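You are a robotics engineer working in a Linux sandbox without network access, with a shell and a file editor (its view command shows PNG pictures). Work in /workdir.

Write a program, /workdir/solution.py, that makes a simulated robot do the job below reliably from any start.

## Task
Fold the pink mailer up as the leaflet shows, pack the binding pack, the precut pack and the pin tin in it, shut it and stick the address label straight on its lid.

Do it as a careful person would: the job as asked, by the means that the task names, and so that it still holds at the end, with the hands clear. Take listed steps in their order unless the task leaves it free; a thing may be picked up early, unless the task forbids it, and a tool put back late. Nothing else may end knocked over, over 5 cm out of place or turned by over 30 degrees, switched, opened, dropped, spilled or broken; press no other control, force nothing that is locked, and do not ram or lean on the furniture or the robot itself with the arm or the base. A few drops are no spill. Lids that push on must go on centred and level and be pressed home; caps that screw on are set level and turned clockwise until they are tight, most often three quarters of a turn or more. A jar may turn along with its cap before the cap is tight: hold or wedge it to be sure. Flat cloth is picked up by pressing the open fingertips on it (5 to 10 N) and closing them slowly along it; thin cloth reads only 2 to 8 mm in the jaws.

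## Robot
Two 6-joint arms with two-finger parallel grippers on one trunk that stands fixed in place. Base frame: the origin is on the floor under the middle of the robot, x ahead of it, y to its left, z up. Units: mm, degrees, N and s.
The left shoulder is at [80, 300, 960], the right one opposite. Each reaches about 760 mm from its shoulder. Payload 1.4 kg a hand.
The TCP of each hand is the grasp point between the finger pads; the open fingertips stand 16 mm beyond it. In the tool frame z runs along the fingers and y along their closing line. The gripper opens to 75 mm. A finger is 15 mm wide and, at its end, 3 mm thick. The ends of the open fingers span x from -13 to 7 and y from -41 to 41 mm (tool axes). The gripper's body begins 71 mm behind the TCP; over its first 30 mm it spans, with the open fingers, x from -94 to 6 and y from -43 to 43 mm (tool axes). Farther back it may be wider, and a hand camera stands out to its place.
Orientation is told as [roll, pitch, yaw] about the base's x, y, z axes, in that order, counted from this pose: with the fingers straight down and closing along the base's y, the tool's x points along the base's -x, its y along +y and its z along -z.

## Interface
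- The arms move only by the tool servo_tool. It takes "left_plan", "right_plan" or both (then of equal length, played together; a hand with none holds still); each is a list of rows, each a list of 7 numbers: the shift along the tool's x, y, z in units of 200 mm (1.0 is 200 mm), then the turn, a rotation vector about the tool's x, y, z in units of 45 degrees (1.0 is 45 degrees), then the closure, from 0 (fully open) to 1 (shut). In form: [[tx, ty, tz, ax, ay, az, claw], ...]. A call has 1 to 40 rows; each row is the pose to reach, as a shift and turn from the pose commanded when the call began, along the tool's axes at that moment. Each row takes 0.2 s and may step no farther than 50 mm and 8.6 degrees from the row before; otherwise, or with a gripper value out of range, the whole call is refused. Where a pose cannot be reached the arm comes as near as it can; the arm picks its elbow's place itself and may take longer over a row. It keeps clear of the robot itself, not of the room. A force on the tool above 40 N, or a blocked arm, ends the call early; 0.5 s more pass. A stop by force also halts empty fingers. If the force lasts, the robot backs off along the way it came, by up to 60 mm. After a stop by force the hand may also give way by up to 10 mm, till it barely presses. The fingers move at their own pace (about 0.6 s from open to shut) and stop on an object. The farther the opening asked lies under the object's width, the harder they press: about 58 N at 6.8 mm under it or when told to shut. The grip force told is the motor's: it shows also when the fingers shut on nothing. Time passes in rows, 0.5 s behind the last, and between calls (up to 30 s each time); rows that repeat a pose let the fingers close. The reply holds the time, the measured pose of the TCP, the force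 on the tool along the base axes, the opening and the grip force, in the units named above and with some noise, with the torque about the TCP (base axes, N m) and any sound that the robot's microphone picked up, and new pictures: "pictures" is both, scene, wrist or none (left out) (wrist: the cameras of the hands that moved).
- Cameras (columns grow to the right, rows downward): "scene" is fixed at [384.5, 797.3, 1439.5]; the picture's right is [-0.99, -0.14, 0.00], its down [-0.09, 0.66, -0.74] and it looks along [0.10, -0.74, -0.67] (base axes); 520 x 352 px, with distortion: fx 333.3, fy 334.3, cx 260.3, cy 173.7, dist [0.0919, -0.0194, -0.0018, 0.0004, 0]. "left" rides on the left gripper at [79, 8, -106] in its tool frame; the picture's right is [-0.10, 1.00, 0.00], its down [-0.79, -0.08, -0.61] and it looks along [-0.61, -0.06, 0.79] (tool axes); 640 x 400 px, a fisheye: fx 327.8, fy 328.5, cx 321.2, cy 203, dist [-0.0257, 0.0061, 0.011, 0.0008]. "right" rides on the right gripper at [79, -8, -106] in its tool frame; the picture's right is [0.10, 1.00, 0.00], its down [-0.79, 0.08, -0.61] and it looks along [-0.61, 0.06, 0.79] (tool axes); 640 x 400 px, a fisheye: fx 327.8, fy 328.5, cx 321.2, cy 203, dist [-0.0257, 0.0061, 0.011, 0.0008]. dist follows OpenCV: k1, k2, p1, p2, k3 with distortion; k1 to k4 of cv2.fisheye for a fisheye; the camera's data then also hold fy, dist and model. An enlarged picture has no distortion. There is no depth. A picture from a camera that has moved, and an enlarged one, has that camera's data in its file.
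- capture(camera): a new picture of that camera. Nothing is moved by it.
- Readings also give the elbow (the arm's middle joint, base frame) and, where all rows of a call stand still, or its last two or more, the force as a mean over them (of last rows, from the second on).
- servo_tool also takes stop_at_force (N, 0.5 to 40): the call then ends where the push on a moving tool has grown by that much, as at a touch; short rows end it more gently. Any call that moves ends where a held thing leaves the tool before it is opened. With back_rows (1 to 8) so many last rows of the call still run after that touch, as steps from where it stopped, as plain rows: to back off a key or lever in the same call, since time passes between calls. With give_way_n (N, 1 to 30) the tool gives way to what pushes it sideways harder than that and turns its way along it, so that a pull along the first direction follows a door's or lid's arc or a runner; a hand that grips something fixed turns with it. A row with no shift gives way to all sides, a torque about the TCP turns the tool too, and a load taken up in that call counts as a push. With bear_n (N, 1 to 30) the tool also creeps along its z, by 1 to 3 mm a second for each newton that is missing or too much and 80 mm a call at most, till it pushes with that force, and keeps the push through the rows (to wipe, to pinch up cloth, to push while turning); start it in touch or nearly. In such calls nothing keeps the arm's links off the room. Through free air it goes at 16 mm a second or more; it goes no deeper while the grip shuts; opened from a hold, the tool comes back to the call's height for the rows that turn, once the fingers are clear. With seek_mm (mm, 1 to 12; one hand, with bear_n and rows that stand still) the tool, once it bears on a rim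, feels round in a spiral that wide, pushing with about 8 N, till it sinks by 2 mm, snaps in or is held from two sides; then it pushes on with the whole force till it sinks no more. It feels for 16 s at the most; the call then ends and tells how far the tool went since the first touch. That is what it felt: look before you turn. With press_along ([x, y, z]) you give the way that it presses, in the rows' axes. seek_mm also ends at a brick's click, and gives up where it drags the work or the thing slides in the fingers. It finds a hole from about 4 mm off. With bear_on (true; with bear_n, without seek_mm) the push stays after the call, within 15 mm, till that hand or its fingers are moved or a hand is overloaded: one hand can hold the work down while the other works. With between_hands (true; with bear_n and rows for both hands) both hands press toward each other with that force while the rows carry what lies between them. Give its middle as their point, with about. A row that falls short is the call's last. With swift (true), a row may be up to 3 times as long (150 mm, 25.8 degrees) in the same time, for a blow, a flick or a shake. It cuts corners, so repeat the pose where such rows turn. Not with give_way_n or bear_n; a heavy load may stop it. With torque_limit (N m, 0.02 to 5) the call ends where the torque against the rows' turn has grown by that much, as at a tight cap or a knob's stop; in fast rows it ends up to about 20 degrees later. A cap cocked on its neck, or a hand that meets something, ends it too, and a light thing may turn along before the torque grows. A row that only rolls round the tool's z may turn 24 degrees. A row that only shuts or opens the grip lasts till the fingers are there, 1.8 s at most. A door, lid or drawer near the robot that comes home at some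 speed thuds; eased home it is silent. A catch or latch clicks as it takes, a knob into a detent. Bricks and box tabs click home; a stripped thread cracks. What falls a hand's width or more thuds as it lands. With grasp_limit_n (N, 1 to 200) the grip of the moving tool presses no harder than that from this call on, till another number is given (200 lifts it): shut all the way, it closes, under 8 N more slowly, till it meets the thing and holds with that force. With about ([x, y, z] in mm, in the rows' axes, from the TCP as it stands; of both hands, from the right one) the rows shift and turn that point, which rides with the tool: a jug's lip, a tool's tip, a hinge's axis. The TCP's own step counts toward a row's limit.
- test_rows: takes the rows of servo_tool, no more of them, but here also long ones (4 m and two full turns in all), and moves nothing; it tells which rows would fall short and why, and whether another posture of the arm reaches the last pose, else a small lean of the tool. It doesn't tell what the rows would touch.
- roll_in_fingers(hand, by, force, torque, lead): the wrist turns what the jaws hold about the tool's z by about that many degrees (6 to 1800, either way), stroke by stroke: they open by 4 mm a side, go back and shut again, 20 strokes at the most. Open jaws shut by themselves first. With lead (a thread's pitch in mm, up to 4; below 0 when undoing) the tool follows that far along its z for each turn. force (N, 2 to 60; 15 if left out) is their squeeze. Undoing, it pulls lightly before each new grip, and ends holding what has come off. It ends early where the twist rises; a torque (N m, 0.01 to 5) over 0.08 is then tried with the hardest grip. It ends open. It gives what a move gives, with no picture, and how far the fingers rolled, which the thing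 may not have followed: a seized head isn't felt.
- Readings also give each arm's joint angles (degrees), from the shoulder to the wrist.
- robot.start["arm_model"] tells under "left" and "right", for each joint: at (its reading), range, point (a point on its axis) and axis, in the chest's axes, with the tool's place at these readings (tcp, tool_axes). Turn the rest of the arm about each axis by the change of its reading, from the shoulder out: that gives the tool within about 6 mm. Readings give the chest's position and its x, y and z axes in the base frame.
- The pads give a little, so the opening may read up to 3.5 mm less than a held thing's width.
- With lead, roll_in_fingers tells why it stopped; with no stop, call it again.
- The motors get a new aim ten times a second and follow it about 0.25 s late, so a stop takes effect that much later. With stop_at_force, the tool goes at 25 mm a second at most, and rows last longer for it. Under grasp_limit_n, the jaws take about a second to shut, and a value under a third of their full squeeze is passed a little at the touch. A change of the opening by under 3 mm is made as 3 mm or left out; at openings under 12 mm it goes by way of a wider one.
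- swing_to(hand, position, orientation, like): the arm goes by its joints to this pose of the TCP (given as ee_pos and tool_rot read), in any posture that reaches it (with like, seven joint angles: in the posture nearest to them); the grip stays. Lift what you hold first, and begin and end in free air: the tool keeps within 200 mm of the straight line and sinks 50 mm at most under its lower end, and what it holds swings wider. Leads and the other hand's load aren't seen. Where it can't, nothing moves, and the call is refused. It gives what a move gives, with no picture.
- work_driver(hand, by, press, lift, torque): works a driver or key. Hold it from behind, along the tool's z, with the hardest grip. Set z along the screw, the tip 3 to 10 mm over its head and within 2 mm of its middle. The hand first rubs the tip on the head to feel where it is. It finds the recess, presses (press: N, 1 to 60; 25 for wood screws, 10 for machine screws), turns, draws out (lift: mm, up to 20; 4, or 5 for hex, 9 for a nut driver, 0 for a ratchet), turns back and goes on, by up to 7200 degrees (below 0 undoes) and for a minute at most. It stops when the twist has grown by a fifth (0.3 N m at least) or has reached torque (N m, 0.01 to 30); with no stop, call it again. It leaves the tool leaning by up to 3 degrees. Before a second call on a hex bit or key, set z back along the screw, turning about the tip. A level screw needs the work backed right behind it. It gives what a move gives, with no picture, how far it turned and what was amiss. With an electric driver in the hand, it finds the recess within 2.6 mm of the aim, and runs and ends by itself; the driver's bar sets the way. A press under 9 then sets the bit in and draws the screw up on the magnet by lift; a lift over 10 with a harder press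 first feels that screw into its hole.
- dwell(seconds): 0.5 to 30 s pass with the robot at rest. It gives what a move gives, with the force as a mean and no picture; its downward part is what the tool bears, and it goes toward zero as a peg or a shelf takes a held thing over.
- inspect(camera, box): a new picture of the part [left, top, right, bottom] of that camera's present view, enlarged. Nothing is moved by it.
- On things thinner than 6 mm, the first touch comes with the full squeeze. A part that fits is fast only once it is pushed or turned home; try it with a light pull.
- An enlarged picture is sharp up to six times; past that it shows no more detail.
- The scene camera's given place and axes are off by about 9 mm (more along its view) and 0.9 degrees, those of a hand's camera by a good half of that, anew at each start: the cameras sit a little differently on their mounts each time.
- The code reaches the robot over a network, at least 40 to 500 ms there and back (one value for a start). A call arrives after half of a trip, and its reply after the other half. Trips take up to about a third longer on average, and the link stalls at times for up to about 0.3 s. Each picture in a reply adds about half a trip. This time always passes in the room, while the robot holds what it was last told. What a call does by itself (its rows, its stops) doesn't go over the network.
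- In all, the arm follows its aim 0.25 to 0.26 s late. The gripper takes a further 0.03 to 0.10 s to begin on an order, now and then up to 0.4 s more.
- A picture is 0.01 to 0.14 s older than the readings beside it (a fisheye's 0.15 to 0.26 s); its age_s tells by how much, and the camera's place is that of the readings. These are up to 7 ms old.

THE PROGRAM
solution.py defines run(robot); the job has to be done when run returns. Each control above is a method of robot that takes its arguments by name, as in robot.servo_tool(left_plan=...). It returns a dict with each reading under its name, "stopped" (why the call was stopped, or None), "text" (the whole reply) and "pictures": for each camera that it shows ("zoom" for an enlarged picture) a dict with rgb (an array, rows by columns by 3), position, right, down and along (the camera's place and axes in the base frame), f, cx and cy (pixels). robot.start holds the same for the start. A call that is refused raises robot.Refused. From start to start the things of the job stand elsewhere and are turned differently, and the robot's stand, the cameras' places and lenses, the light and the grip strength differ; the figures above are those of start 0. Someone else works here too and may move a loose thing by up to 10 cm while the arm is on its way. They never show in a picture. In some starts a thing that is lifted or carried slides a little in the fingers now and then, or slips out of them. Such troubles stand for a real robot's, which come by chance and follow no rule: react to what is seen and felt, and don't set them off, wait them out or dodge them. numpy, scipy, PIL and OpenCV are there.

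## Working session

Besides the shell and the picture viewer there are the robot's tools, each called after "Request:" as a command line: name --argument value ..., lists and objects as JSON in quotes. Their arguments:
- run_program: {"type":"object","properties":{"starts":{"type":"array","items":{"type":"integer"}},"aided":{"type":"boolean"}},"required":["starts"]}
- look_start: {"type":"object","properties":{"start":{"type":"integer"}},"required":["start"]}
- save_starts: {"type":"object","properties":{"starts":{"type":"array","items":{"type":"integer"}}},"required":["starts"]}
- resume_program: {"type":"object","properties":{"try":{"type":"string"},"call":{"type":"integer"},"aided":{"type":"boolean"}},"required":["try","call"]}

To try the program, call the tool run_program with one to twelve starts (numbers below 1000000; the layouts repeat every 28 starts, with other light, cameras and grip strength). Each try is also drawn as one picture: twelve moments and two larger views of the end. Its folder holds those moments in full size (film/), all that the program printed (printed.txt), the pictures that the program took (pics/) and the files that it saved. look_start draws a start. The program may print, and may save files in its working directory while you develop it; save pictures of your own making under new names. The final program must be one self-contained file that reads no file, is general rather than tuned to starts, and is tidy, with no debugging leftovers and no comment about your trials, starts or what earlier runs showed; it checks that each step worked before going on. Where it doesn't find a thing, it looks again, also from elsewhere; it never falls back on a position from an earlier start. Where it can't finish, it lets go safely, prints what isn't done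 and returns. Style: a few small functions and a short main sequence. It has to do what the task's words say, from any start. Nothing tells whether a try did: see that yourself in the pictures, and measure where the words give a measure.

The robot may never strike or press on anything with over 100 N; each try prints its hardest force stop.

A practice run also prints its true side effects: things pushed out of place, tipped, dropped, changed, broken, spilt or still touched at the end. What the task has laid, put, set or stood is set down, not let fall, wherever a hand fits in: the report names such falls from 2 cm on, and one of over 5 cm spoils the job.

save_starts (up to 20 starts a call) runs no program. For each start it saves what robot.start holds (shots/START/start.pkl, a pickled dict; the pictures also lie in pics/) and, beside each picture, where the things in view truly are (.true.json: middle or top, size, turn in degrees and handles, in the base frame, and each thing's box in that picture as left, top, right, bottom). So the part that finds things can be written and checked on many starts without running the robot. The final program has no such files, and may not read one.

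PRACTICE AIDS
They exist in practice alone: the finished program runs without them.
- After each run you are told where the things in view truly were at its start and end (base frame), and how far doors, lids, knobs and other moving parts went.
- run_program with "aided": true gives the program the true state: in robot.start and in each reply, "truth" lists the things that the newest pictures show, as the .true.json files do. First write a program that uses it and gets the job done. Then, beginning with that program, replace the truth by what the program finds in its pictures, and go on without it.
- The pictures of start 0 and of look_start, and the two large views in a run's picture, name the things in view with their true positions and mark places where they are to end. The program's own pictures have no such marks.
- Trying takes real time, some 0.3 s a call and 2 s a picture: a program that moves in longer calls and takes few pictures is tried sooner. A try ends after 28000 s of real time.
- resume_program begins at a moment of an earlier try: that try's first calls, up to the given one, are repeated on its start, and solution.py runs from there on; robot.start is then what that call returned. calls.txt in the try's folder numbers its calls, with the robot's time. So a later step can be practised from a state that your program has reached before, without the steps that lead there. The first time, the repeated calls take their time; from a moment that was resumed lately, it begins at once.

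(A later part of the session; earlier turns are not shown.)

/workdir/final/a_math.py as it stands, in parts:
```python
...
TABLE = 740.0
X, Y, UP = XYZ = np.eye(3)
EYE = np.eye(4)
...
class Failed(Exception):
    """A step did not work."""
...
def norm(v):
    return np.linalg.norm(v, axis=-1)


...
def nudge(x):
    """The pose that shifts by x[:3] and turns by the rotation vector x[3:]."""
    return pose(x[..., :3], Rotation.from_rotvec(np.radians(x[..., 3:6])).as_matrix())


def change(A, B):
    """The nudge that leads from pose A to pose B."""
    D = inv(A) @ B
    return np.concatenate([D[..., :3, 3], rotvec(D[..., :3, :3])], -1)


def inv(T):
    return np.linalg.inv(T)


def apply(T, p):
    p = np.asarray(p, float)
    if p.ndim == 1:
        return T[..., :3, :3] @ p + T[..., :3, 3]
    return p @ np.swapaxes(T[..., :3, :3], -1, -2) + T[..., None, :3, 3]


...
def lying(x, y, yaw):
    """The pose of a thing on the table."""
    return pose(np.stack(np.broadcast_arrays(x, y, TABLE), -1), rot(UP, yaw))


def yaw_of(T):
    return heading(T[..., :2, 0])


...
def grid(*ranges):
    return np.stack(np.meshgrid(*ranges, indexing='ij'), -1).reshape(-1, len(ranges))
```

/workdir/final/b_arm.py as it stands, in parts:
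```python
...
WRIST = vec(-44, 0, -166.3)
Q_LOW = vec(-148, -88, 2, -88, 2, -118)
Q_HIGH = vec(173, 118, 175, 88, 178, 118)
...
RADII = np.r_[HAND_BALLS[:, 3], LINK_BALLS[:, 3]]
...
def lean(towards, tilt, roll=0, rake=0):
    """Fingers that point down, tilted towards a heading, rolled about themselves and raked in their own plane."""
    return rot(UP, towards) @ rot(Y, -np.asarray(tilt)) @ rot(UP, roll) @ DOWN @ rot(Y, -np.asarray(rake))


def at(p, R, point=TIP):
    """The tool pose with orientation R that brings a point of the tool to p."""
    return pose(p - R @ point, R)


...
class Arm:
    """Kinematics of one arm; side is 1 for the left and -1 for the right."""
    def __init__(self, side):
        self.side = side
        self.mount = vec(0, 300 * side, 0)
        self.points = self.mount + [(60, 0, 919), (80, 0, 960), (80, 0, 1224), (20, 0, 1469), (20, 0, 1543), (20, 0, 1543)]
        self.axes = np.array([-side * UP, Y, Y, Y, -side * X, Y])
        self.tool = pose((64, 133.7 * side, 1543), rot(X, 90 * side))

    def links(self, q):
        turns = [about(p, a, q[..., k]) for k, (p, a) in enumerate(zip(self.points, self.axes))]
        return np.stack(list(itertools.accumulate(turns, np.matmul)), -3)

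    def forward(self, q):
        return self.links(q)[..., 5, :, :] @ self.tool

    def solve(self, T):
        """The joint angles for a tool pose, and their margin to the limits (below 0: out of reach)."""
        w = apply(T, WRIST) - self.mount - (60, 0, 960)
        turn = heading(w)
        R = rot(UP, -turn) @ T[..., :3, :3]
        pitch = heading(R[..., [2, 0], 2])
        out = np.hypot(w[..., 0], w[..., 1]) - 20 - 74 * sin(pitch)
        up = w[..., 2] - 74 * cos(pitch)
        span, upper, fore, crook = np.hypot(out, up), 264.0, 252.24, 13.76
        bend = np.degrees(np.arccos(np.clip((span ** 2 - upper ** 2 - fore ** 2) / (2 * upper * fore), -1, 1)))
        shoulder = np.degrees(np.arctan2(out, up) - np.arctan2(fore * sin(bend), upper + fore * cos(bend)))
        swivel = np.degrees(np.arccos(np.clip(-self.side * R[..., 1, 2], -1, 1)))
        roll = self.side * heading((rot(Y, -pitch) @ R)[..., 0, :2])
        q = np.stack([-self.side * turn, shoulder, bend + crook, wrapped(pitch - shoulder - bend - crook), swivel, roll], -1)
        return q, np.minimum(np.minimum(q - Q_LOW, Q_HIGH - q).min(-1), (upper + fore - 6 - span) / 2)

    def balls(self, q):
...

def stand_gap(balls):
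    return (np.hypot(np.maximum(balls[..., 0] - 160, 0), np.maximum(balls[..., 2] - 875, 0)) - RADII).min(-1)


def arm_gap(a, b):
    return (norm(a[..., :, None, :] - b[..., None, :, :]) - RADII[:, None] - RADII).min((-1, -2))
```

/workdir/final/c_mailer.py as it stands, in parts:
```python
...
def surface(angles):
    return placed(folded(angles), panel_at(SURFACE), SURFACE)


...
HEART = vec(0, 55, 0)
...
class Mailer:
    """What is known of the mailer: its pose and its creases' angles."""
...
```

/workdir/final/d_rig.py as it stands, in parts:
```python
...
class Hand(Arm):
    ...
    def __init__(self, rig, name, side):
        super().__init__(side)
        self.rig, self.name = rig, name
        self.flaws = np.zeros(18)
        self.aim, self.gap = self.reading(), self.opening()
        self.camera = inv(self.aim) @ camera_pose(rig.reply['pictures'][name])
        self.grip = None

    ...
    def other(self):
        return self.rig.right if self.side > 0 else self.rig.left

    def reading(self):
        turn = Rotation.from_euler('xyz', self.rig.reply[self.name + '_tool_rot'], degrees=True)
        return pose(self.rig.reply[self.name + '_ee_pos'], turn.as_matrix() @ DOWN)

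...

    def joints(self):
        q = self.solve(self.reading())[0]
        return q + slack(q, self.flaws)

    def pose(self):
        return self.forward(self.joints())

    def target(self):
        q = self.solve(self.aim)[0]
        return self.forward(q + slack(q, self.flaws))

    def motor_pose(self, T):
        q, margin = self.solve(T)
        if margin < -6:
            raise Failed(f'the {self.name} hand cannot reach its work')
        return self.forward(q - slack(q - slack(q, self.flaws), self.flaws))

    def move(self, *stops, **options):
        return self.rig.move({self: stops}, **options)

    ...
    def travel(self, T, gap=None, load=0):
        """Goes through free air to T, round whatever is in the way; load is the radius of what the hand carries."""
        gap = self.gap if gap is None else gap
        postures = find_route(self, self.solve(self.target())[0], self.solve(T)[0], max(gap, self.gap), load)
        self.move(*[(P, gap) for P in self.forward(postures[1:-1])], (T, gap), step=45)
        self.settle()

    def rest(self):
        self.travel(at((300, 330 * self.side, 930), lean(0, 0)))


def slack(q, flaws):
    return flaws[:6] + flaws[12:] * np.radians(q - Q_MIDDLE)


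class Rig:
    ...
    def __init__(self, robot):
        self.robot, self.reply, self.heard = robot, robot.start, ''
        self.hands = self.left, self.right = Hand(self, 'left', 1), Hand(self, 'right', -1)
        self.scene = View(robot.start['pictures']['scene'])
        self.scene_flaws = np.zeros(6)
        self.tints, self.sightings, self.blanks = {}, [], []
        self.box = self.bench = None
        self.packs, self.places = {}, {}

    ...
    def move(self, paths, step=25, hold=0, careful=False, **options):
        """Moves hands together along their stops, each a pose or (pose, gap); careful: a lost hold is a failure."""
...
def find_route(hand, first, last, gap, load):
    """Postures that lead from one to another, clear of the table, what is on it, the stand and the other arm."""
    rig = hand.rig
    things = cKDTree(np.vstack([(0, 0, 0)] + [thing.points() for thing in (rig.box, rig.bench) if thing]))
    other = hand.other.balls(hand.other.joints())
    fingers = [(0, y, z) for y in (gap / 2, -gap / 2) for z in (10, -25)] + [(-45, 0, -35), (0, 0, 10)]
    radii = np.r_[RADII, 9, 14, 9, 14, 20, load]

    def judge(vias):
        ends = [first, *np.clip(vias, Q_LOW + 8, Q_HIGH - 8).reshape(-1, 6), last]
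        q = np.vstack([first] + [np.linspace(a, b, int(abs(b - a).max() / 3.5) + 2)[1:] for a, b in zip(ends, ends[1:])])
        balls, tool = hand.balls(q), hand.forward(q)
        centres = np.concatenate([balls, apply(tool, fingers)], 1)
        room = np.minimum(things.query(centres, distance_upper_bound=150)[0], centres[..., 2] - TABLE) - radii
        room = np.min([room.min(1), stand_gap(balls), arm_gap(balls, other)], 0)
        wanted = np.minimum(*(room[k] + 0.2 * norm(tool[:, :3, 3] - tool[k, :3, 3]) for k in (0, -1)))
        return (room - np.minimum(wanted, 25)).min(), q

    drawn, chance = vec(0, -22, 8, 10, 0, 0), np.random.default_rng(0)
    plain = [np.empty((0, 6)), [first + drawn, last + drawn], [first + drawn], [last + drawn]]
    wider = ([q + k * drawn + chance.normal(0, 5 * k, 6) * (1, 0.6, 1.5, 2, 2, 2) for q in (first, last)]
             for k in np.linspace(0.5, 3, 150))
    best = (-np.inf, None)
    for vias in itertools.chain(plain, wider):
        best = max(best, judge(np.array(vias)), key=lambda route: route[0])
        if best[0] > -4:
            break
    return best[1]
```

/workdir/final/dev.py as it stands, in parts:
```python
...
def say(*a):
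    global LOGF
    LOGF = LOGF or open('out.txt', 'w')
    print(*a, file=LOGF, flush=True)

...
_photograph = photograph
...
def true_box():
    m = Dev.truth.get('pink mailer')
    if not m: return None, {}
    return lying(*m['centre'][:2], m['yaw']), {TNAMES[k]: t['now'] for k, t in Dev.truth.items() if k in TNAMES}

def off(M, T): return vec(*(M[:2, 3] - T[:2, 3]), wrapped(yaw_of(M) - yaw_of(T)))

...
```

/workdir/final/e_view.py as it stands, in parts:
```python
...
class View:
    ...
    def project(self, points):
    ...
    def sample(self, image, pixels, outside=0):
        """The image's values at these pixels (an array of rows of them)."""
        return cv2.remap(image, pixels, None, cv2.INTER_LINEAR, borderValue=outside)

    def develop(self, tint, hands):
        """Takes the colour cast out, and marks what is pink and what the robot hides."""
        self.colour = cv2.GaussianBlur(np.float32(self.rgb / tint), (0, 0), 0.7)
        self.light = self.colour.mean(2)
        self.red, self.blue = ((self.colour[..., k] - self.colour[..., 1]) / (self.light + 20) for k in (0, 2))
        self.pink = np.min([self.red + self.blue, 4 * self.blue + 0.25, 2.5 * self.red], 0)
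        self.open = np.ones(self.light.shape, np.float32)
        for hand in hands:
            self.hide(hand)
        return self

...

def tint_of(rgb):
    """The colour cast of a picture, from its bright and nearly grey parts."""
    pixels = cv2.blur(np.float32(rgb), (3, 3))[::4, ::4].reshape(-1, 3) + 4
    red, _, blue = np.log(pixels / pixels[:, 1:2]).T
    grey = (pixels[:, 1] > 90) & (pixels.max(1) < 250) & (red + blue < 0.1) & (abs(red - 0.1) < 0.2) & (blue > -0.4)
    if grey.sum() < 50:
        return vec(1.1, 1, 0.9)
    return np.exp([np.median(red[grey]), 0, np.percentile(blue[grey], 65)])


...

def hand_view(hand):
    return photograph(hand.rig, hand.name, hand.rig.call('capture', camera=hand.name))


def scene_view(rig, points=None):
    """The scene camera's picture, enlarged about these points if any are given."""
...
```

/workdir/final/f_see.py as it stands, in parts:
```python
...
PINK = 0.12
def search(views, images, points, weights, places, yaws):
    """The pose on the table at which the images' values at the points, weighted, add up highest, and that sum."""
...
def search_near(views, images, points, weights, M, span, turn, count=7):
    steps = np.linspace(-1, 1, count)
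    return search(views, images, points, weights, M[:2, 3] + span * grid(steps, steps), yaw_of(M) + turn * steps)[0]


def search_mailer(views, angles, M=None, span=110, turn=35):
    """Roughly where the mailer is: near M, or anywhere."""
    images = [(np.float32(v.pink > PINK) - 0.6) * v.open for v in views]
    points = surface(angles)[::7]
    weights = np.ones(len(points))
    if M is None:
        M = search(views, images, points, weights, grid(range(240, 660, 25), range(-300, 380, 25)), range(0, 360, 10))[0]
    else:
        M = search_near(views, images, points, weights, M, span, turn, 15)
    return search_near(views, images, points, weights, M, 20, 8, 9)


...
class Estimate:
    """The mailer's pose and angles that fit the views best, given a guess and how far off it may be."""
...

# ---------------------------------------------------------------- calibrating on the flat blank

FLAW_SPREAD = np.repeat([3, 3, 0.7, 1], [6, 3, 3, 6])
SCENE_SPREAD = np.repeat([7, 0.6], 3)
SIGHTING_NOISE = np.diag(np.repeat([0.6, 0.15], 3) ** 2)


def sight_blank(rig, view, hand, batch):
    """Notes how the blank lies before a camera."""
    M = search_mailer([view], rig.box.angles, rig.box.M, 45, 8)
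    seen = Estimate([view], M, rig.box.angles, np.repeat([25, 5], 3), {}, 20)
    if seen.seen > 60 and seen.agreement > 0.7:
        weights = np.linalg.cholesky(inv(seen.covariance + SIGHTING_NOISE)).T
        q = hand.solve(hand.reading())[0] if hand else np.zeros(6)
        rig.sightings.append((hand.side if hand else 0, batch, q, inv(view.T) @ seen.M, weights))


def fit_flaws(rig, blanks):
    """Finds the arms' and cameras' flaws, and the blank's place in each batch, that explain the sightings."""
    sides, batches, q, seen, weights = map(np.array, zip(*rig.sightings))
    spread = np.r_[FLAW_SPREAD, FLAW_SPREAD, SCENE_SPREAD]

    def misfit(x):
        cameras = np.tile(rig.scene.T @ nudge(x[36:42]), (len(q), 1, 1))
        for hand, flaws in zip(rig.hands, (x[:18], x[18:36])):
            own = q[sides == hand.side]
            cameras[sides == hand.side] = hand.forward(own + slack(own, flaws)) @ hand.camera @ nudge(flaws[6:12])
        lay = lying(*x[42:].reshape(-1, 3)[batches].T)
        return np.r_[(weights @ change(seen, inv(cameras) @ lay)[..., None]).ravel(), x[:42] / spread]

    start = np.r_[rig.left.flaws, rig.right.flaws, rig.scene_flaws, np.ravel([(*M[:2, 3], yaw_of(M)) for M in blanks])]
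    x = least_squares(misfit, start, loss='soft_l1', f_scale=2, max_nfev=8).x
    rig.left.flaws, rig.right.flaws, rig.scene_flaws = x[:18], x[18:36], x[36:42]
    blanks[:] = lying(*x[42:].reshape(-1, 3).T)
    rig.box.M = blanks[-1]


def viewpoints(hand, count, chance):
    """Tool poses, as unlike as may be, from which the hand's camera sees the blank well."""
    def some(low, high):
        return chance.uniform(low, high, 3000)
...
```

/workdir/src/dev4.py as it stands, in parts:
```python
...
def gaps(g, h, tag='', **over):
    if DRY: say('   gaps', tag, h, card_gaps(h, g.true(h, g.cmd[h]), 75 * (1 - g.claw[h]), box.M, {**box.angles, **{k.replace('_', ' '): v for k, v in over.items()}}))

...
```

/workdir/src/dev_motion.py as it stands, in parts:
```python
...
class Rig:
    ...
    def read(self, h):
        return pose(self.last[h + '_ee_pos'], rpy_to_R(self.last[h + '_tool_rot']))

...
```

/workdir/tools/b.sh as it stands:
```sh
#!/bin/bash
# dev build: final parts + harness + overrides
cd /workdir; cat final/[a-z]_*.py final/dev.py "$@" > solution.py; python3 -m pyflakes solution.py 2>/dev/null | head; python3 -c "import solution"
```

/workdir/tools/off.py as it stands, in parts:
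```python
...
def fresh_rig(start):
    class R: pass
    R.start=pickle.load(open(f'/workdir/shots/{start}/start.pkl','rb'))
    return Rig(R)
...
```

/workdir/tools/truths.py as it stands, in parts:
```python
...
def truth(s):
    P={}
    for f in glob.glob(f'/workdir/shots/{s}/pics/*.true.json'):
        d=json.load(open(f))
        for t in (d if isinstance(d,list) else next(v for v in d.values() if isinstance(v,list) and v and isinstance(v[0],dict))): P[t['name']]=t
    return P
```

View /workdir/view/a.png

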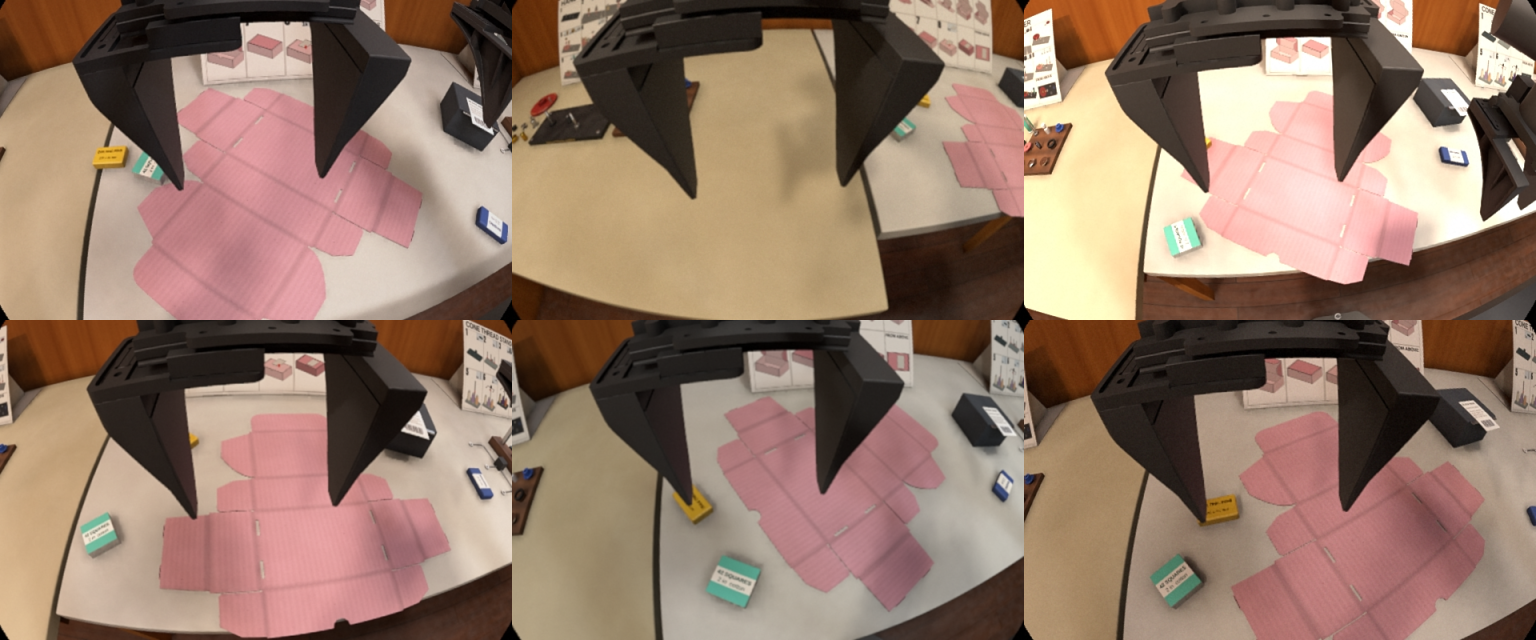

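```bash
cd /workdir; for e in 18 20 21 22 23 24; do echo "--- e$e"; cat exp/e$e.py; done; grep -n "def low_point" -A8 src/*.py; grep -n "def load" -A8 src/*.py; for r in 039 040 041 042 043 044 045 046 047; do echo "== $r"; tail -n 14 runs/${r}_start19/solution.py 2>/dev/null | grep -v "^$" | tail -n 9; done 2>&1 | head -120
```

```text
--- e18
def flat(): box.M = MM(*box.M[:2, 3], box.yaw)
def main(g):
    slide_to(g, MM(EDGE + 90, 50, -92), 20)
    front_wall(g)
    if box.angles['front'] < 60: raise Abort()
    carry(g, 'right', MM(400, 10, -62)); observe(g, 'carried'); flat()
    back_wall(g)
    if box.angles['back'] < 60: raise Abort()
    carry(g, 'right', MM(450, 50, -72)); go(g, 'right', bearing('right'), step=10); observe(g, 'carried'); flat()
    ear(g, 'left', 'front')
    ear(g, 'left', 'back')
    side_wall(g, 'left')
--- e20
RESUME = (32, 98)
def main(g):
    h = 'right'; C = Crease(box.M, 'front', 55); L = 61.3
    def W(p, tilt, gap, F=(0, 0, 0)):
        R = lean(C.az, tilt, 90); e = low_point(R, gap)
        return load(h, at(p, R, e), vec(*F), e), gap
    def arc(a):
        tilt, gap = np.interp(a, (0, 60), (10, 18)), np.interp(a, (20, 90), (75, 30))
        e = C.arc(a, L) + 8 * lean(C.az, tilt)[:, 2] if a < 72 else C.arc(a, L - 8)
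        return W(e, tilt, gap, -np.interp(a, (0, 60, 100), (3.5, 3, 1.5)) * C.dir(a) + (0.3 + a / 120) * C.dir(a + 90))
    Z = [330, 110, 570, 260]; e = (1, 37.5, 18)
    g.look('', None, h); g.look('', Z, h)
    go(g, h, W(C.p(L, -9), 10, 75, -3 * C.x), step=8, hold=3); g.look('', Z, h); g.rep(h, '', e)
    for a in (0, 4, 8, 12, 16, 24):
        go(g, h, arc(a), hold=3); g.look(str(a), Z, h); g.rep(h, '', e)
--- e21
RESUME = (40, 224)
def main(g):
    h = 'left'; M0 = box.M; C = Crease(M0, h + ' outer', -12)
    T = lambda z: at(C.p(-2.4, z), aim(h, 0, 0, 90, 25))
    go(g, h, (T(16), 12), hold=3); observe(g, 'gap 12'); g.rep(h)
    go(g, h, (T(16), 0), hold=6, grasp_limit_n=5); observe(g, 'light'); g.rep(h)
    for F in (4, 8, 12, 18):
        go(g, h, (load(h, T(12), (0, 0, -F)), 0), step=4, hold=3); observe(g, f'down {F}'); g.rep(h)
    go(g, h, (T(10), 0), (T(10), 30), hold=3, grasp_limit_n=200); observe(g, 'open')
    go(g, 'left', lifted(T(10), 90)); observe(g, 'up'); g.look('', None, 'left')
--- e22
RESUME = (44, 288)
def main(g):
    box.G = side_grip('left')
    ear(g, 'right', 'front', 150, dwell=1)
    ear(g, 'right', 'front', 150, dwell=4)
    ear(g, 'right', 'back', 172, dwell=1)
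    T = side_wall(g, 'right')
    go(g, 'right', lifted(T, 100))
    T = box.M @ box.G
    go(g, 'left', T, (T, 25), hold=2); go(g, 'left', lifted(T, 100)); observe(g, 'up'); g.look('', None, 'left'); g.look('', None, 'right')
--- e23
RESUME = (45, 334)
def main(g):
    box.G = side_grip('left'); box.angles['right back ear'] = 90
    T = side_wall(g, 'right')
    go(g, 'right', lifted(T, 100))
    T = box.M @ box.G
    go(g, 'left', T, (T, 25), hold=2); go(g, 'left', lifted(T, 100)); observe(g, 'up'); g.look('', None, 'left'); g.look('', None, 'right')
--- e24
RESUME = (46, 362)
def main(g):
    box.G = side_grip('left'); h = 'right'
    M0 = box.M; C = Crease(M0, h + ' outer', -12)
    T = lambda z: at(C.p(-2.4, z), aim(h, 0, 0, 90, 25))
    done = False
    for grip in (15, 30, 60):
        r = go(g, h, (T(14), 0), hold=6, grasp_limit_n=grip); g.rep(h, f'pinch {grip}'); observe(g); box.M = M0
        if 'click' in r.get('heard', ''): done = True; break
        if r[h + '_finger_gap'] < 7.5: break
    for F in (8, 12, 15):
        if done: break
        r = go(g, h, (load(h, T(12), (0, 0, -F)), 0), step=4, hold=3, grasp_limit_n=5); g.rep(h, f'press {F}'); observe(g); box.M = M0
        if 'click' in r.get('heard', ''): break
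    go(g, h, (T(10), 0), (T(10), 20), (T(25), 20), hold=1)
    go(g, 'right', lifted(T(25), 100))
    T = box.M @ box.G
    go(g, 'left', T, (T, 25), hold=2); go(g, 'left', lifted(T, 100)); observe(g, 'up'); g.look('', None, 'left'); g.look('', None, 'right')
src/dev2.py:81:def low_point(R, gap):
src/dev2.py-82-    e = vec(1, gap / 2, 18)
src/dev2.py-83-    return e * (1, -1, 1) if (R @ e)[2] > (R @ (e * (1, -1, 1)))[2] else e
src/dev2.py-84-
src/dev2.py-85-def resume(g, run, n):
src/dev2.py-86-    import glob
src/dev2.py-87-    L = pickle.load(open(glob.glob(f'/workdir/runs/{run:03d}_*')[0] + '/log.pkl', 'rb'))
src/dev2.py-88-    L = [e for e in L if e[0] <= n]
src/dev2.py-89-    for e in L:
src/dev2.py:74:def load(h, T, force, point=TIP):
src/dev2.py-75-    """The pose to aim at so that the soft arm, with the tool at T, pushes with this force at this point of the tool."""
src/dev2.py-76-    q = ik(h, T)[0]
src/dev2.py-77-    P_, A_, _ = joint_frames(h, q)
src/dev2.py-78-    torque = (A_ * np.cross((apply(T, point) - P_) / 1000, force)).sum(1)
src/dev2.py-79-    return joint_frames(h, q + np.degrees(torque / STIFF))[2]
src/dev2.py-80-
src/dev2.py-81-def low_point(R, gap):
src/dev2.py-82-    e = vec(1, gap / 2, 18)
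== 039
    box.G = inv(M0) @ hold_pose(box.F('front', front=88), (62, -90), (-np.sin(np.radians(25)), np.cos(np.radians(25))), -1)
    back_wall(g)
    if box.angles['back'] < 75: raise Abort()
    flat(); carry(g, 'right', MM(450, 50, -72)); go(g, 'right', bearing('right'), step=10); observe(g, 'carried'); flat()
    ear(g, 'left', 'front')
    ear(g, 'left', 'back')
    T = side_wall(g, 'left')
    go(g, 'left', (T, 30), hold=3); observe(g, 'open')
    go(g, 'left', lifted(T, 90)); observe(g, 'up'); g.look('', None, 'left')
== 040
    return roll_chain(g, h)
RESUME = (39, 178)
def flat(): box.M = MM(*box.M[:2, 3], box.yaw)
def main(g):
    box.G = inv(box.M) @ hold_pose(box.F('front', front=88), (62, -90), (-np.sin(np.radians(25)), np.cos(np.radians(25))), -1)
    ear(g, 'left', 'back')
    T = side_wall(g, 'left')
    go(g, 'left', (T, 30), hold=3); observe(g, 'open')
    go(g, 'left', lifted(T, 90)); observe(g, 'up'); g.look('', None, 'left')
== 041
def main(g):
    h = 'left'; M0 = box.M; C = Crease(M0, h + ' outer', -12)
    T = lambda z: at(C.p(-2.4, z), aim(h, 0, 0, 90, 25))
    go(g, h, (T(16), 12), hold=3); observe(g, 'gap 12'); g.rep(h)
    go(g, h, (T(16), 0), hold=6, grasp_limit_n=5); observe(g, 'light'); g.rep(h)
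    for F in (4, 8, 12, 18):
        go(g, h, (load(h, T(12), (0, 0, -F)), 0), step=4, hold=3); observe(g, f'down {F}'); g.rep(h)
    go(g, h, (T(10), 0), (T(10), 30), hold=3, grasp_limit_n=200); observe(g, 'open')
    go(g, 'left', lifted(T(10), 90)); observe(g, 'up'); g.look('', None, 'left')
== 042
def main(g):
    h = 'left'; M0 = box.M; C = Crease(M0, h + ' outer', -12)
    T = lambda z: at(C.p(-2.4, z), aim(h, 0, 0, 90, 25))
    go(g, h, (T(16), 12), hold=3); observe(g, 'gap 12'); g.rep(h)
    go(g, h, (T(16), 0), hold=6, grasp_limit_n=5); observe(g, 'light'); g.rep(h)
    for F in (4, 8, 12, 18):
        go(g, h, (load(h, T(12), (0, 0, -F)), 0), step=4, hold=3); observe(g, f'down {F}'); g.rep(h)
    go(g, h, (T(10), 0), (T(10), 30), hold=3, grasp_limit_n=200); observe(g, 'open')
    go(g, 'left', lifted(T(10), 90)); observe(g, 'up'); g.look('', None, 'left')
== 043
    go(g, 'right', G, (G, 30), hold=2); go(g, 'right', backed(G, 70), lifted(backed(G, 70), 40))
    g.ttravel('right', at((380, -300, 900), aim('right', 0, 20, 90)), claw=1)
    carry(g, 'left', MM(450, -20, -104)); go(g, 'left', bearing('left'), step=10); observe(g, 'carried'); flat()
    ear(g, 'right', 'front')
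    ear(g, 'right', 'back')
    T = side_wall(g, 'right')
    go(g, 'right', lifted(T, 100))
    T = box.M @ box.G
    go(g, 'left', T, (T, 25), hold=2); go(g, 'left', lifted(T, 100)); observe(g, 'up'); g.look('', None, 'left'); g.look('', None, 'right')
== 044
    go(g, 'right', G, (G, 30), hold=2); go(g, 'right', backed(G, 70), lifted(backed(G, 70), 40))
    g.ttravel('right', at((380, -300, 900), aim('right', 0, 20, 90)), claw=1)
    carry(g, 'left', MM(450, -20, -104)); go(g, 'left', bearing('left'), step=10); observe(g, 'carried'); flat()
    ear(g, 'right', 'front')
    ear(g, 'right', 'back')
    T = side_wall(g, 'right')
    go(g, 'right', lifted(T, 100))
    T = box.M @ box.G
    go(g, 'left', T, (T, 25), hold=2); go(g, 'left', lifted(T, 100)); observe(g, 'up'); g.look('', None, 'left'); g.look('', None, 'right')
== 045
def main(g):
    box.G = side_grip('left')
    ear(g, 'right', 'front', 150, dwell=1)
    ear(g, 'right', 'front', 150, dwell=4)
    ear(g, 'right', 'back', 172, dwell=1)
    T = side_wall(g, 'right')
    go(g, 'right', lifted(T, 100))
    T = box.M @ box.G
    go(g, 'left', T, (T, 25), hold=2); go(g, 'left', lifted(T, 100)); observe(g, 'up'); g.look('', None, 'left'); g.look('', None, 'right')
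== 046
    under_chain(g, h)
    return roll_chain(g, h)
RESUME = (45, 334)
def main(g):
    box.G = side_grip('left'); box.angles['right back ear'] = 90
    T = side_wall(g, 'right')
    go(g, 'right', lifted(T, 100))
    T = box.M @ box.G
    go(g, 'left', T, (T, 25), hold=2); go(g, 'left', lifted(T, 100)); observe(g, 'up'); g.look('', None, 'left'); g.look('', None, 'right')
== 047
        if r[h + '_finger_gap'] < 7.5: break
    for F in (8, 12, 15):
        if done: break
        r = go(g, h, (load(h, T(12), (0, 0, -F)), 0), step=4, hold=3, grasp_limit_n=5); g.rep(h, f'press {F}'); observe(g); box.M = M0
        if 'click' in r.get('heard', ''): break
    go(g, h, (T(10), 0), (T(10), 20), (T(25), 20), hold=1)
    go(g, 'right', lifted(T(25), 100))
    T = box.M @ box.G
    go(g, 'left', T, (T, 25), hold=2); go(g, 'left', lifted(T, 100)); observe(g, 'up'); g.look('', None, 'left'); g.look('', None, 'right')
```

```bash
cd /workdir
python3 - <<'EOF'
import re
def sub(f,a,b,c=1):
    s=open(f).read(); assert a in s,(f,a); open(f,'w').write(s.replace(a,b,c))
f='final/b_arm.py'
sub(f,"""        self.side = side
""","""        self.side, self.trunk = side, EYE
""")
sub(f,"return np.stack(list(itertools.accumulate(turns, np.matmul)), -3)","return self.trunk @ np.stack(list(itertools.accumulate(turns, np.matmul)), -3)")
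sub(f,"""        w = apply(T, WRIST)""","""        T = inv(self.trunk) @ T
        w = apply(T, WRIST)""")
sub(f,"""        return q, np.minimum(np.minimum(q - Q_LOW, Q_HIGH - q).min(-1), (upper + fore - 6 - span) / 2)
""","""        return q, np.minimum(self.margin(q), (upper + fore - 6 - span) / 2)

    def margin(self, q):
        return np.minimum(q - Q_LOW, Q_HIGH - q).min(-1)
""")
sub(f,'''def stand_gap(balls):
    return (np.hypot(np.maximum(balls[..., 0] - 160, 0), np.maximum(balls[..., 2] - 875, 0)) - RADII).min(-1)


def arm_gap(a, b):
    return (norm(a[..., :, None, :] - b[..., None, :, :]) - RADII[:, None] - RADII).min((-1, -2))
''','''def stand_gap(shapes):
    return (np.hypot(np.maximum(shapes[..., 0] - 160, 0), np.maximum(shapes[..., 2] - 875, 0)) - RADII).min((-1, -2))


def arm_gap(a, b):
    return (norm(a[..., :, None, :] - b[..., None, :, :]) - RADII[:, None] - RADII).min((-1, -2, -3))
''')
f='final/d_rig.py'
sub(f,"""        self.flaws = np.zeros(18)
""","""        self.motors, self.flaws = Arm(side), np.zeros(18)
""")
sub(f,'''    def joints(self):
        q = self.solve(self.reading())[0]
        return q + slack(q, self.flaws)

    def pose(self):
        return self.forward(self.joints())

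    def target(self):
        q = self.solve(self.aim)[0]
        return self.forward(q + slack(q, self.flaws))

    def motor_pose(self, T):
        q, margin = self.solve(T)
        if margin < -6:
            raise Failed(f'the {self.name} hand cannot reach its work')
        return self.forward(q - slack(q - slack(q, self.flaws), self.flaws))
''','''    def joints(self, motor_pose=None):
        q = self.motors.solve(self.reading() if motor_pose is None else motor_pose)[0]
        return q + slack(q, self.flaws)

    def motor_joints(self, q):
        return q - slack(q - slack(q, self.flaws), self.flaws)

    def margin(self, q):
        return self.motors.margin(self.motor_joints(q))

    def shapes(self, q):
        """The arm's balls as they truly lie, and as the robot, which keeps clear of itself, believes them to."""
        return np.stack([self.balls(q), self.motors.balls(self.motor_joints(q))], -3)

    def pose(self):
        return self.forward(self.joints())

    def target(self):
        return self.forward(self.joints(self.aim))

    def motor_pose(self, T):
        q, margin = self.solve(T)
        if margin < -4:
            raise Failed(f'the {self.name} hand cannot reach its work')
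        return self.motors.forward(self.motor_joints(q))
''')
sub(f,"postures = find_route(self, self.solve(self.target())[0], self.solve(T)[0]","postures = find_route(self, self.joints(self.aim), self.solve(T)[0]")
sub(f,"self.travel(at((300, 330 * self.side, 930), lean(0, 0)))","self.travel(at((220, 490 * self.side, 950), lean(50 * self.side, 0)))")
sub(f,"self.scene_flaws = np.zeros(6)","self.scene_flaws, self.trunk_flaws = np.zeros(6), np.zeros(3)")
sub(f,"other = hand.other.balls(hand.other.joints())","other = hand.other.shapes(hand.other.joints())")
sub(f,"""        balls, tool = hand.balls(q), hand.forward(q)
        centres = np.concatenate([balls, apply(tool, fingers)], 1)""","""        shapes, tool = hand.shapes(q), hand.forward(q)
        centres = np.concatenate([shapes[:, 0], apply(tool, fingers)], 1)""")
sub(f,"stand_gap(balls), arm_gap(balls, other)], 0)","stand_gap(shapes), arm_gap(shapes, other)], 0)")
f='final/e_view.py'
s=open(f).read()
a=s.index("        self.open = np.ones(self.light.shape"); b=s.index("def tint_of")
s=s[:a]+'''        self.bright = np.percentile(self.light, 80)
        self.clear = np.ones(self.light.shape, np.float32)
        for hand in hands:
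            self.hide(hand.balls(hand.joints())[-8:], RADII[-8:])
        self.open = self.clear * cv2.erode(np.float32(self.light > 0.4 * self.bright), np.ones((3, 3)))
        return self

    def hide(self, balls, radii):
        away = norm(balls - self.T[:3, 3])
        ahead = (balls - self.T[:3, 3]) @ self.T[:3, 2] > np.maximum(0.3 * away, 2 * radii)
        pixels, sizes = np.int32(self.project(balls)).tolist(), self.focus[0] * (2.4 * radii + 8) / away
        for k in np.flatnonzero(ahead[1:] & ahead[:-1]):
            cv2.line(self.clear, pixels[k], pixels[k + 1], 0, int(sizes[k:k + 2].max()))

    def plan(self, image, points):
        """The image's values at a grid of points; 0 where they are not in view."""
        return self.sample(image, self.project(points))


'''+s[b:]
s=s.replace("and marks what is pink and what the robot hides.","and marks what is pink, what the arms leave clear and what is not dark either.")
open(f,'w').write(s)
f='final/f_see.py'
s=open(f).read()
a=s.index("# ---------------------------------------------------------------- calibrating")
head=s[:a].rstrip()+'\n'
head=head.replace('''def search_mailer(views, angles, M=None, span=110, turn=35):
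    """Roughly where the mailer is: near M, or anywhere."""
    images = [(np.float32(v.pink > PINK) - 0.6) * v.open for v in views]
    points = surface(angles)[::7]
    weights = np.ones(len(points))
    if M is None:
        M = search(views, images, points, weights, grid(range(240, 660, 25), range(-300, 380, 25)), range(0, 360, 10))[0]
    else:
        M = search_near(views, images, points, weights, M, span, turn, 15)
    return search_near(views, images, points, weights, M, 20, 8, 9)
''','''def search_mailer(views, angles, M, span, turn):
    """Roughly where the mailer is, if it is within a span and a turn of M."""
    images = [(np.float32(v.pink > PINK) - 0.6) * v.open for v in views]
    points = surface(angles)[::7]
    weights = np.ones(len(points))
    places = M[:2, 3] + grid(*[np.linspace(-span, span, 7 + span // 15)] * 2)
    M = search(views, images, points, weights, places, yaw_of(M) + np.linspace(-turn, turn, 3 + turn // 4))[0]
    return search_near(views, images, points, weights, M, 20, 8, 9)
''')
open(f,'w').write(head)
open('final/g_calibrate.py','w').write('''

# ---------------------------------------------------------------- calibrating on the flat blank

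FLAW_SPREAD = np.repeat([3, 3, 0.7, 1], [6, 3, 3, 6])
SPREADS = np.r_[FLAW_SPREAD, FLAW_SPREAD, 12, 12, 25, 1, 1, 1, 5, 1, 1]
SIGHTING_NOISE = np.diag(np.repeat([0.6, 0.15], 3) ** 2)
FLAT = Mailer(EYE).angles


def blank_in(view, M, span, turn):
    return Estimate([view], search_mailer([view], FLAT, M, span, turn), FLAT, np.repeat([25, 5], 3), {}, 20)


def sight_blank(rig, view, hand):
    """Notes how the blank lies before a camera."""
    seen = blank_in(view, rig.box.M, 45, 8)
    if seen.seen > 60 and seen.agreement > 0.7:
        weights = np.linalg.cholesky(inv(seen.covariance + SIGHTING_NOISE)).T
        q = hand.motor_joints(hand.joints()) if hand else np.zeros(6)
        rig.sightings.append((hand.side if hand else 0, q, inv(view.T) @ seen.M, weights))
        fit_flaws(rig)


def fit_flaws(rig):
    """Finds the flaws of arms, cameras and trunk, and the blank's place, that explain the sightings."""
    sides, q, seen, weights = map(np.array, zip(*rig.sightings))

    def adopt(x):
        rig.left.flaws, rig.right.flaws, rig.scene_flaws, rig.trunk_flaws, place = np.split(x, (18, 36, 42, 45))
        rig.left.trunk = rig.right.trunk = pose(960 * UP) @ nudge(np.r_[0, 0, rig.trunk_flaws, 0]) @ pose(-960 * UP)
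        rig.box.M = lying(*place)

    def misfit(x):
        adopt(x)
        cameras = np.tile(rig.scene.T @ nudge(rig.scene_flaws), (len(q), 1, 1))
        for hand in rig.hands:
            own = q[sides == hand.side]
            cameras[sides == hand.side] = hand.forward(own + slack(own, hand.flaws)) @ hand.camera @ nudge(hand.flaws[6:12])
        return np.r_[(weights @ change(seen, inv(cameras) @ rig.box.M)[..., None]).ravel(), x[:45] / SPREADS]

    start = np.r_[rig.left.flaws, rig.right.flaws, rig.scene_flaws, rig.trunk_flaws, rig.box.M[:2, 3], yaw_of(rig.box.M)]
    adopt(least_squares(misfit, start, loss='soft_l1', f_scale=2, max_nfev=8).x)


def viewpoints(hand, count):
    """Tool poses, as unlike as may be, from which the hand's camera sees the blank well."""
    def some(low, high):
        return chance.uniform(low, high, 3000)

    chance = np.random.default_rng(0)
    R = lean(hand.side * some(-130, 40), some(0, 55), some(-110, 110))
    targets = apply(hand.rig.box.M, np.c_[some(-60, 60), some(0, 110), some(0, 0)])
    T = at(targets - (R @ hand.camera[:3, 2]) * some(240, 380)[:, None], R, hand.camera[:3, 3])
    q, margin = hand.solve(T)
    shapes = hand.shapes(q)
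    balls = shapes[:, 0]
    good = (margin > 10) & ((balls[..., 2] - RADII).min(1) > TABLE + 105) & (balls[..., 0].max(1) < 590)
    good &= (stand_gap(shapes) > 40) & (arm_gap(shapes, hand.other.shapes(hand.other.joints())) > 60)
    good &= ((R @ hand.camera[:3, 2])[:, 2] < -0.6) & (abs(balls[:, :12, 1]).max(1) < 400)
    T, q = T[good], q[good] * (1.5, 2, 1.5, 1, 1, 0.7)
    chosen = [norm(q - q.mean(0)).argmin()]
    while len(chosen) < min(count, len(q)):
        chosen.append(norm(q[:, None] - q[chosen]).min(1).argmax())
    tour = chosen[:1]
    while len(tour) < len(chosen):
        tour.append(min(set(chosen) - set(tour), key=lambda k: norm(q[k] - q[tour[-1]])))
    return T[tour]


def overviews(rig):
    """Views of the whole table, one after another: from the scene camera, then from the hands held high."""
    yield scene_view(rig)
    for hand in rig.hands:
        for x, y, towards in ((330, 300, 0), (330, 330, -80), (350, 90, 40)):
            hand.travel(at((x, y * hand.side, 955), lean(towards * hand.side, 0)), 75)
            yield hand_view(hand)
        hand.rest()


def find_blank(rig):
    """Looks for the flat blank all over the table."""
    for view in overviews(rig):
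        seen = max((blank_in(view, lying(440, 40, yaw), 280, 20) for yaw in range(0, 360, 45)),
                   key=lambda e: e.seen * e.agreement ** 2)
        if seen.seen > 120 and seen.agreement > 0.75:
            heart = apply(seen.M, HEART)
            heart += (heart - view.T[:3, 3]) * (heart[2] - TABLE) / (view.T[2, 3] - heart[2])
            rig.box = Mailer(lying(*heart[:2], yaw_of(seen.M)) @ pose(-HEART))
            return
    raise Failed('the flat mailer was not found')


def calibrate(rig, count=12):
    """Looks at the flat blank from many postures, to learn where the hands and cameras truly are."""
    for _ in range(3):
        for hand in rig.hands:
            hand.rest()
        find_blank(rig)
        rig.sightings = []
        for hand in rig.hands:
            hand.rest()
        sight_blank(rig, scene_view(rig, rig.box.points()), None)
        for hand in rig.hands:
            for T in viewpoints(hand, count):
                hand.travel(T, 75)
                sight_blank(rig, hand_view(hand), hand)
            hand.rest()
        again = Estimate([scene_view(rig, rig.box.points())], rig.box.M, FLAT, (1, 1, 0.5, 0.1, 0.1, 0.3), {}, 5)
        if again.agreement > 0.6 and len(rig.sightings) > 1.5 * count:
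            return
    raise Failed('the hands could not be calibrated on the blank')
''')
sub('final/e_view.py','''def hand_view(hand):
''','''def hand_view(hand):
    hand.move(hand.target(), hold=2)
''')
sub('final/d_rig.py',"self.tints, self.sightings, self.blanks = {}, [], []","self.tints, self.sightings = {}, []")
sub('final/d_rig.py','''        self.travel(at((220, 490 * self.side, 950), lean(50 * self.side, 0)))
''','''        T = at((220, 490 * self.side, 950), lean(50 * self.side, 0))
        if norm(change(self.target(), T)) > 30:
            self.travel(T)
''')
EOF
cat > exp/f1.py <<'EOF'
def cal_test(rig):
    calibrate(rig); say('cal', len(rig.sightings), off(rig.box.M, true_box()[0]), '\n', rig.left.flaws, '\n', rig.right.flaws, rig.scene_flaws, rig.trunk_flaws)
def over(rig):
    for v in overviews(rig): pass
STEPS = [('cal', cal_test), ('over', over)]
EOF
tools/b.sh exp/f1.py; cat > /tmp/t8.py <<'EOF'
exec(open('/workdir/tools/off.py').read())
rig=fresh_rig(4)
for hand in rig.hands:
    for T in [at((220, 490 * hand.side, 950), lean(50 * hand.side, 0))]+[at((x, y * hand.side, 955), lean(towards * hand.side, 0)) for x, y, towards in ((330, 300, 0), (330, 330, -80), (350, 90, 40))]:
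        q,m=hand.solve(T); print(q,m,stand_gap(hand.shapes(q)))
t=time.time(); bad=0
for s in range(28):
    rig=fresh_rig(s); view=S._photograph(rig,'scene',{'pictures':{'scene':rig.robot.start['pictures']['scene']}})
    es=[blank_in(view, lying(440, 40, yaw), 280, 20) for yaw in range(0, 360, 45)]
    es.sort(key=lambda e:-e.seen*e.agreement**2); m=truth(s)['pink mailer']
    print(s,off(es[0].M,lying(*m['centre'][:2],m['yaw'])).round(),[(int(e.seen),round(float(e.agreement),2)) for e in es[:3]])
print(time.time()-t)
EOF
python3 /tmp/t8.py
```

```text
[-49.91   4.69 102.44  72.87  90.     0.09] 15.127287843407345 95.4181390136198
[-0.    9.34 96.05 74.6  90.    0.  ] 13.39504959260421 147.67318016624904
[  2.95   1.34 104.84  73.83  90.   -77.05] 14.174834459682359 148.9727139227041
[29.16 22.14 79.63 78.23 90.   69.16] 9.768810175126589 141.6271642069164
[-49.91   4.69 102.44  72.87  90.     0.09] 15.127287843407345 95.4181390136198
[ 0.    9.34 96.05 74.6  90.   -0.  ] 13.39504959260421 147.67318016624904
[  2.95   1.34 104.84  73.83  90.   -77.05] 14.174834459682359 148.9727139227041
[29.16 22.14 79.63 78.23 90.   69.16] 9.768810175126589 141.6271642069164
0 [ 8. 20. -0.] [(222, 0.83), (221, 0.82), (45, 0.26)]
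1 [-13.  12.  -0.] [(278, 0.95), (278, 0.95), (60, 0.22)]
2 [-20.  11.  -2.] [(212, 0.92), (212, 0.92), (42, 0.19)]
3 [ 25. -17.   1.] [(158, 0.89), (158, 0.89), (50, 0.38)]
4 [-11.   2.   0.] [(205, 0.86), (106, 0.66), (72, 0.38)]
5 [ 22. -21.  -0.] [(190, 0.84), (53, 0.27), (55, 0.26)]
6 [-6. -0. -1.] [(212, 0.93), (212, 0.93), (58, 0.33)]
7 [ 8. -7.  0.] [(266, 0.96), (265, 0.95), (59, 0.19)]
8 [11.  7.  1.] [(235, 0.92), (111, 0.42), (57, 0.29)]
9 [21. 12.  1.] [(235, 0.91), (235, 0.91), (63, 0.28)]
10 [-29.  -0.   1.] [(196, 0.79), (194, 0.78), (55, 0.23)]
11 [ 7. 19.  1.] [(193, 0.84), (193, 0.84), (70, 0.29)]
12 [ -7. -13.  -1.] [(211, 0.91), (211, 0.91), (52, 0.29)]
13 [-14.  31.   0.] [(244, 0.92), (243, 0.91), (53, 0.21)]
14 [-15.  -9.   0.] [(298, 0.95), (298, 0.95), (95, 0.3)]
15 [ 8. 14. -0.] [(199, 0.87), (199, 0.87), (65, 0.33)]
16 [-3. -2. -0.] [(237, 0.92), (237, 0.92), (48, 0.17)]
17 [-3.  7. -1.] [(227, 0.83), (227, 0.83), (49, 0.2)]
18 [ 6. -3.  0.] [(229, 0.94), (229, 0.94), (68, 0.28)]
19 [-13. -10.  -1.] [(230, 0.9), (78, 0.3), (60, 0.28)]
20 [-6.  2. -1.] [(233, 0.95), (233, 0.95), (79, 0.32)]
21 [-14.  11.  -0.] [(234, 0.92), (234, 0.92), (86, 0.32)]
22 [-5.  2. -0.] [(243, 0.9), (243, 0.9), (134, 0.7)]
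23 [ 13. -11.   0.] [(197, 0.8), (197, 0.8), (64, 0.28)]
24 [-15.   8.   1.] [(217, 0.95), (136, 0.58), (61, 0.25)]
25 [-15. -17.  -1.] [(199, 0.92), (106, 0.54), (58, 0.26)]
26 [ 2. -5.  0.] [(212, 0.86), (212, 0.86), (76, 0.32)]
27 [-5.  1.  1.] [(250, 0.93), (250, 0.93), (69, 0.28)]
33.07965421676636
```

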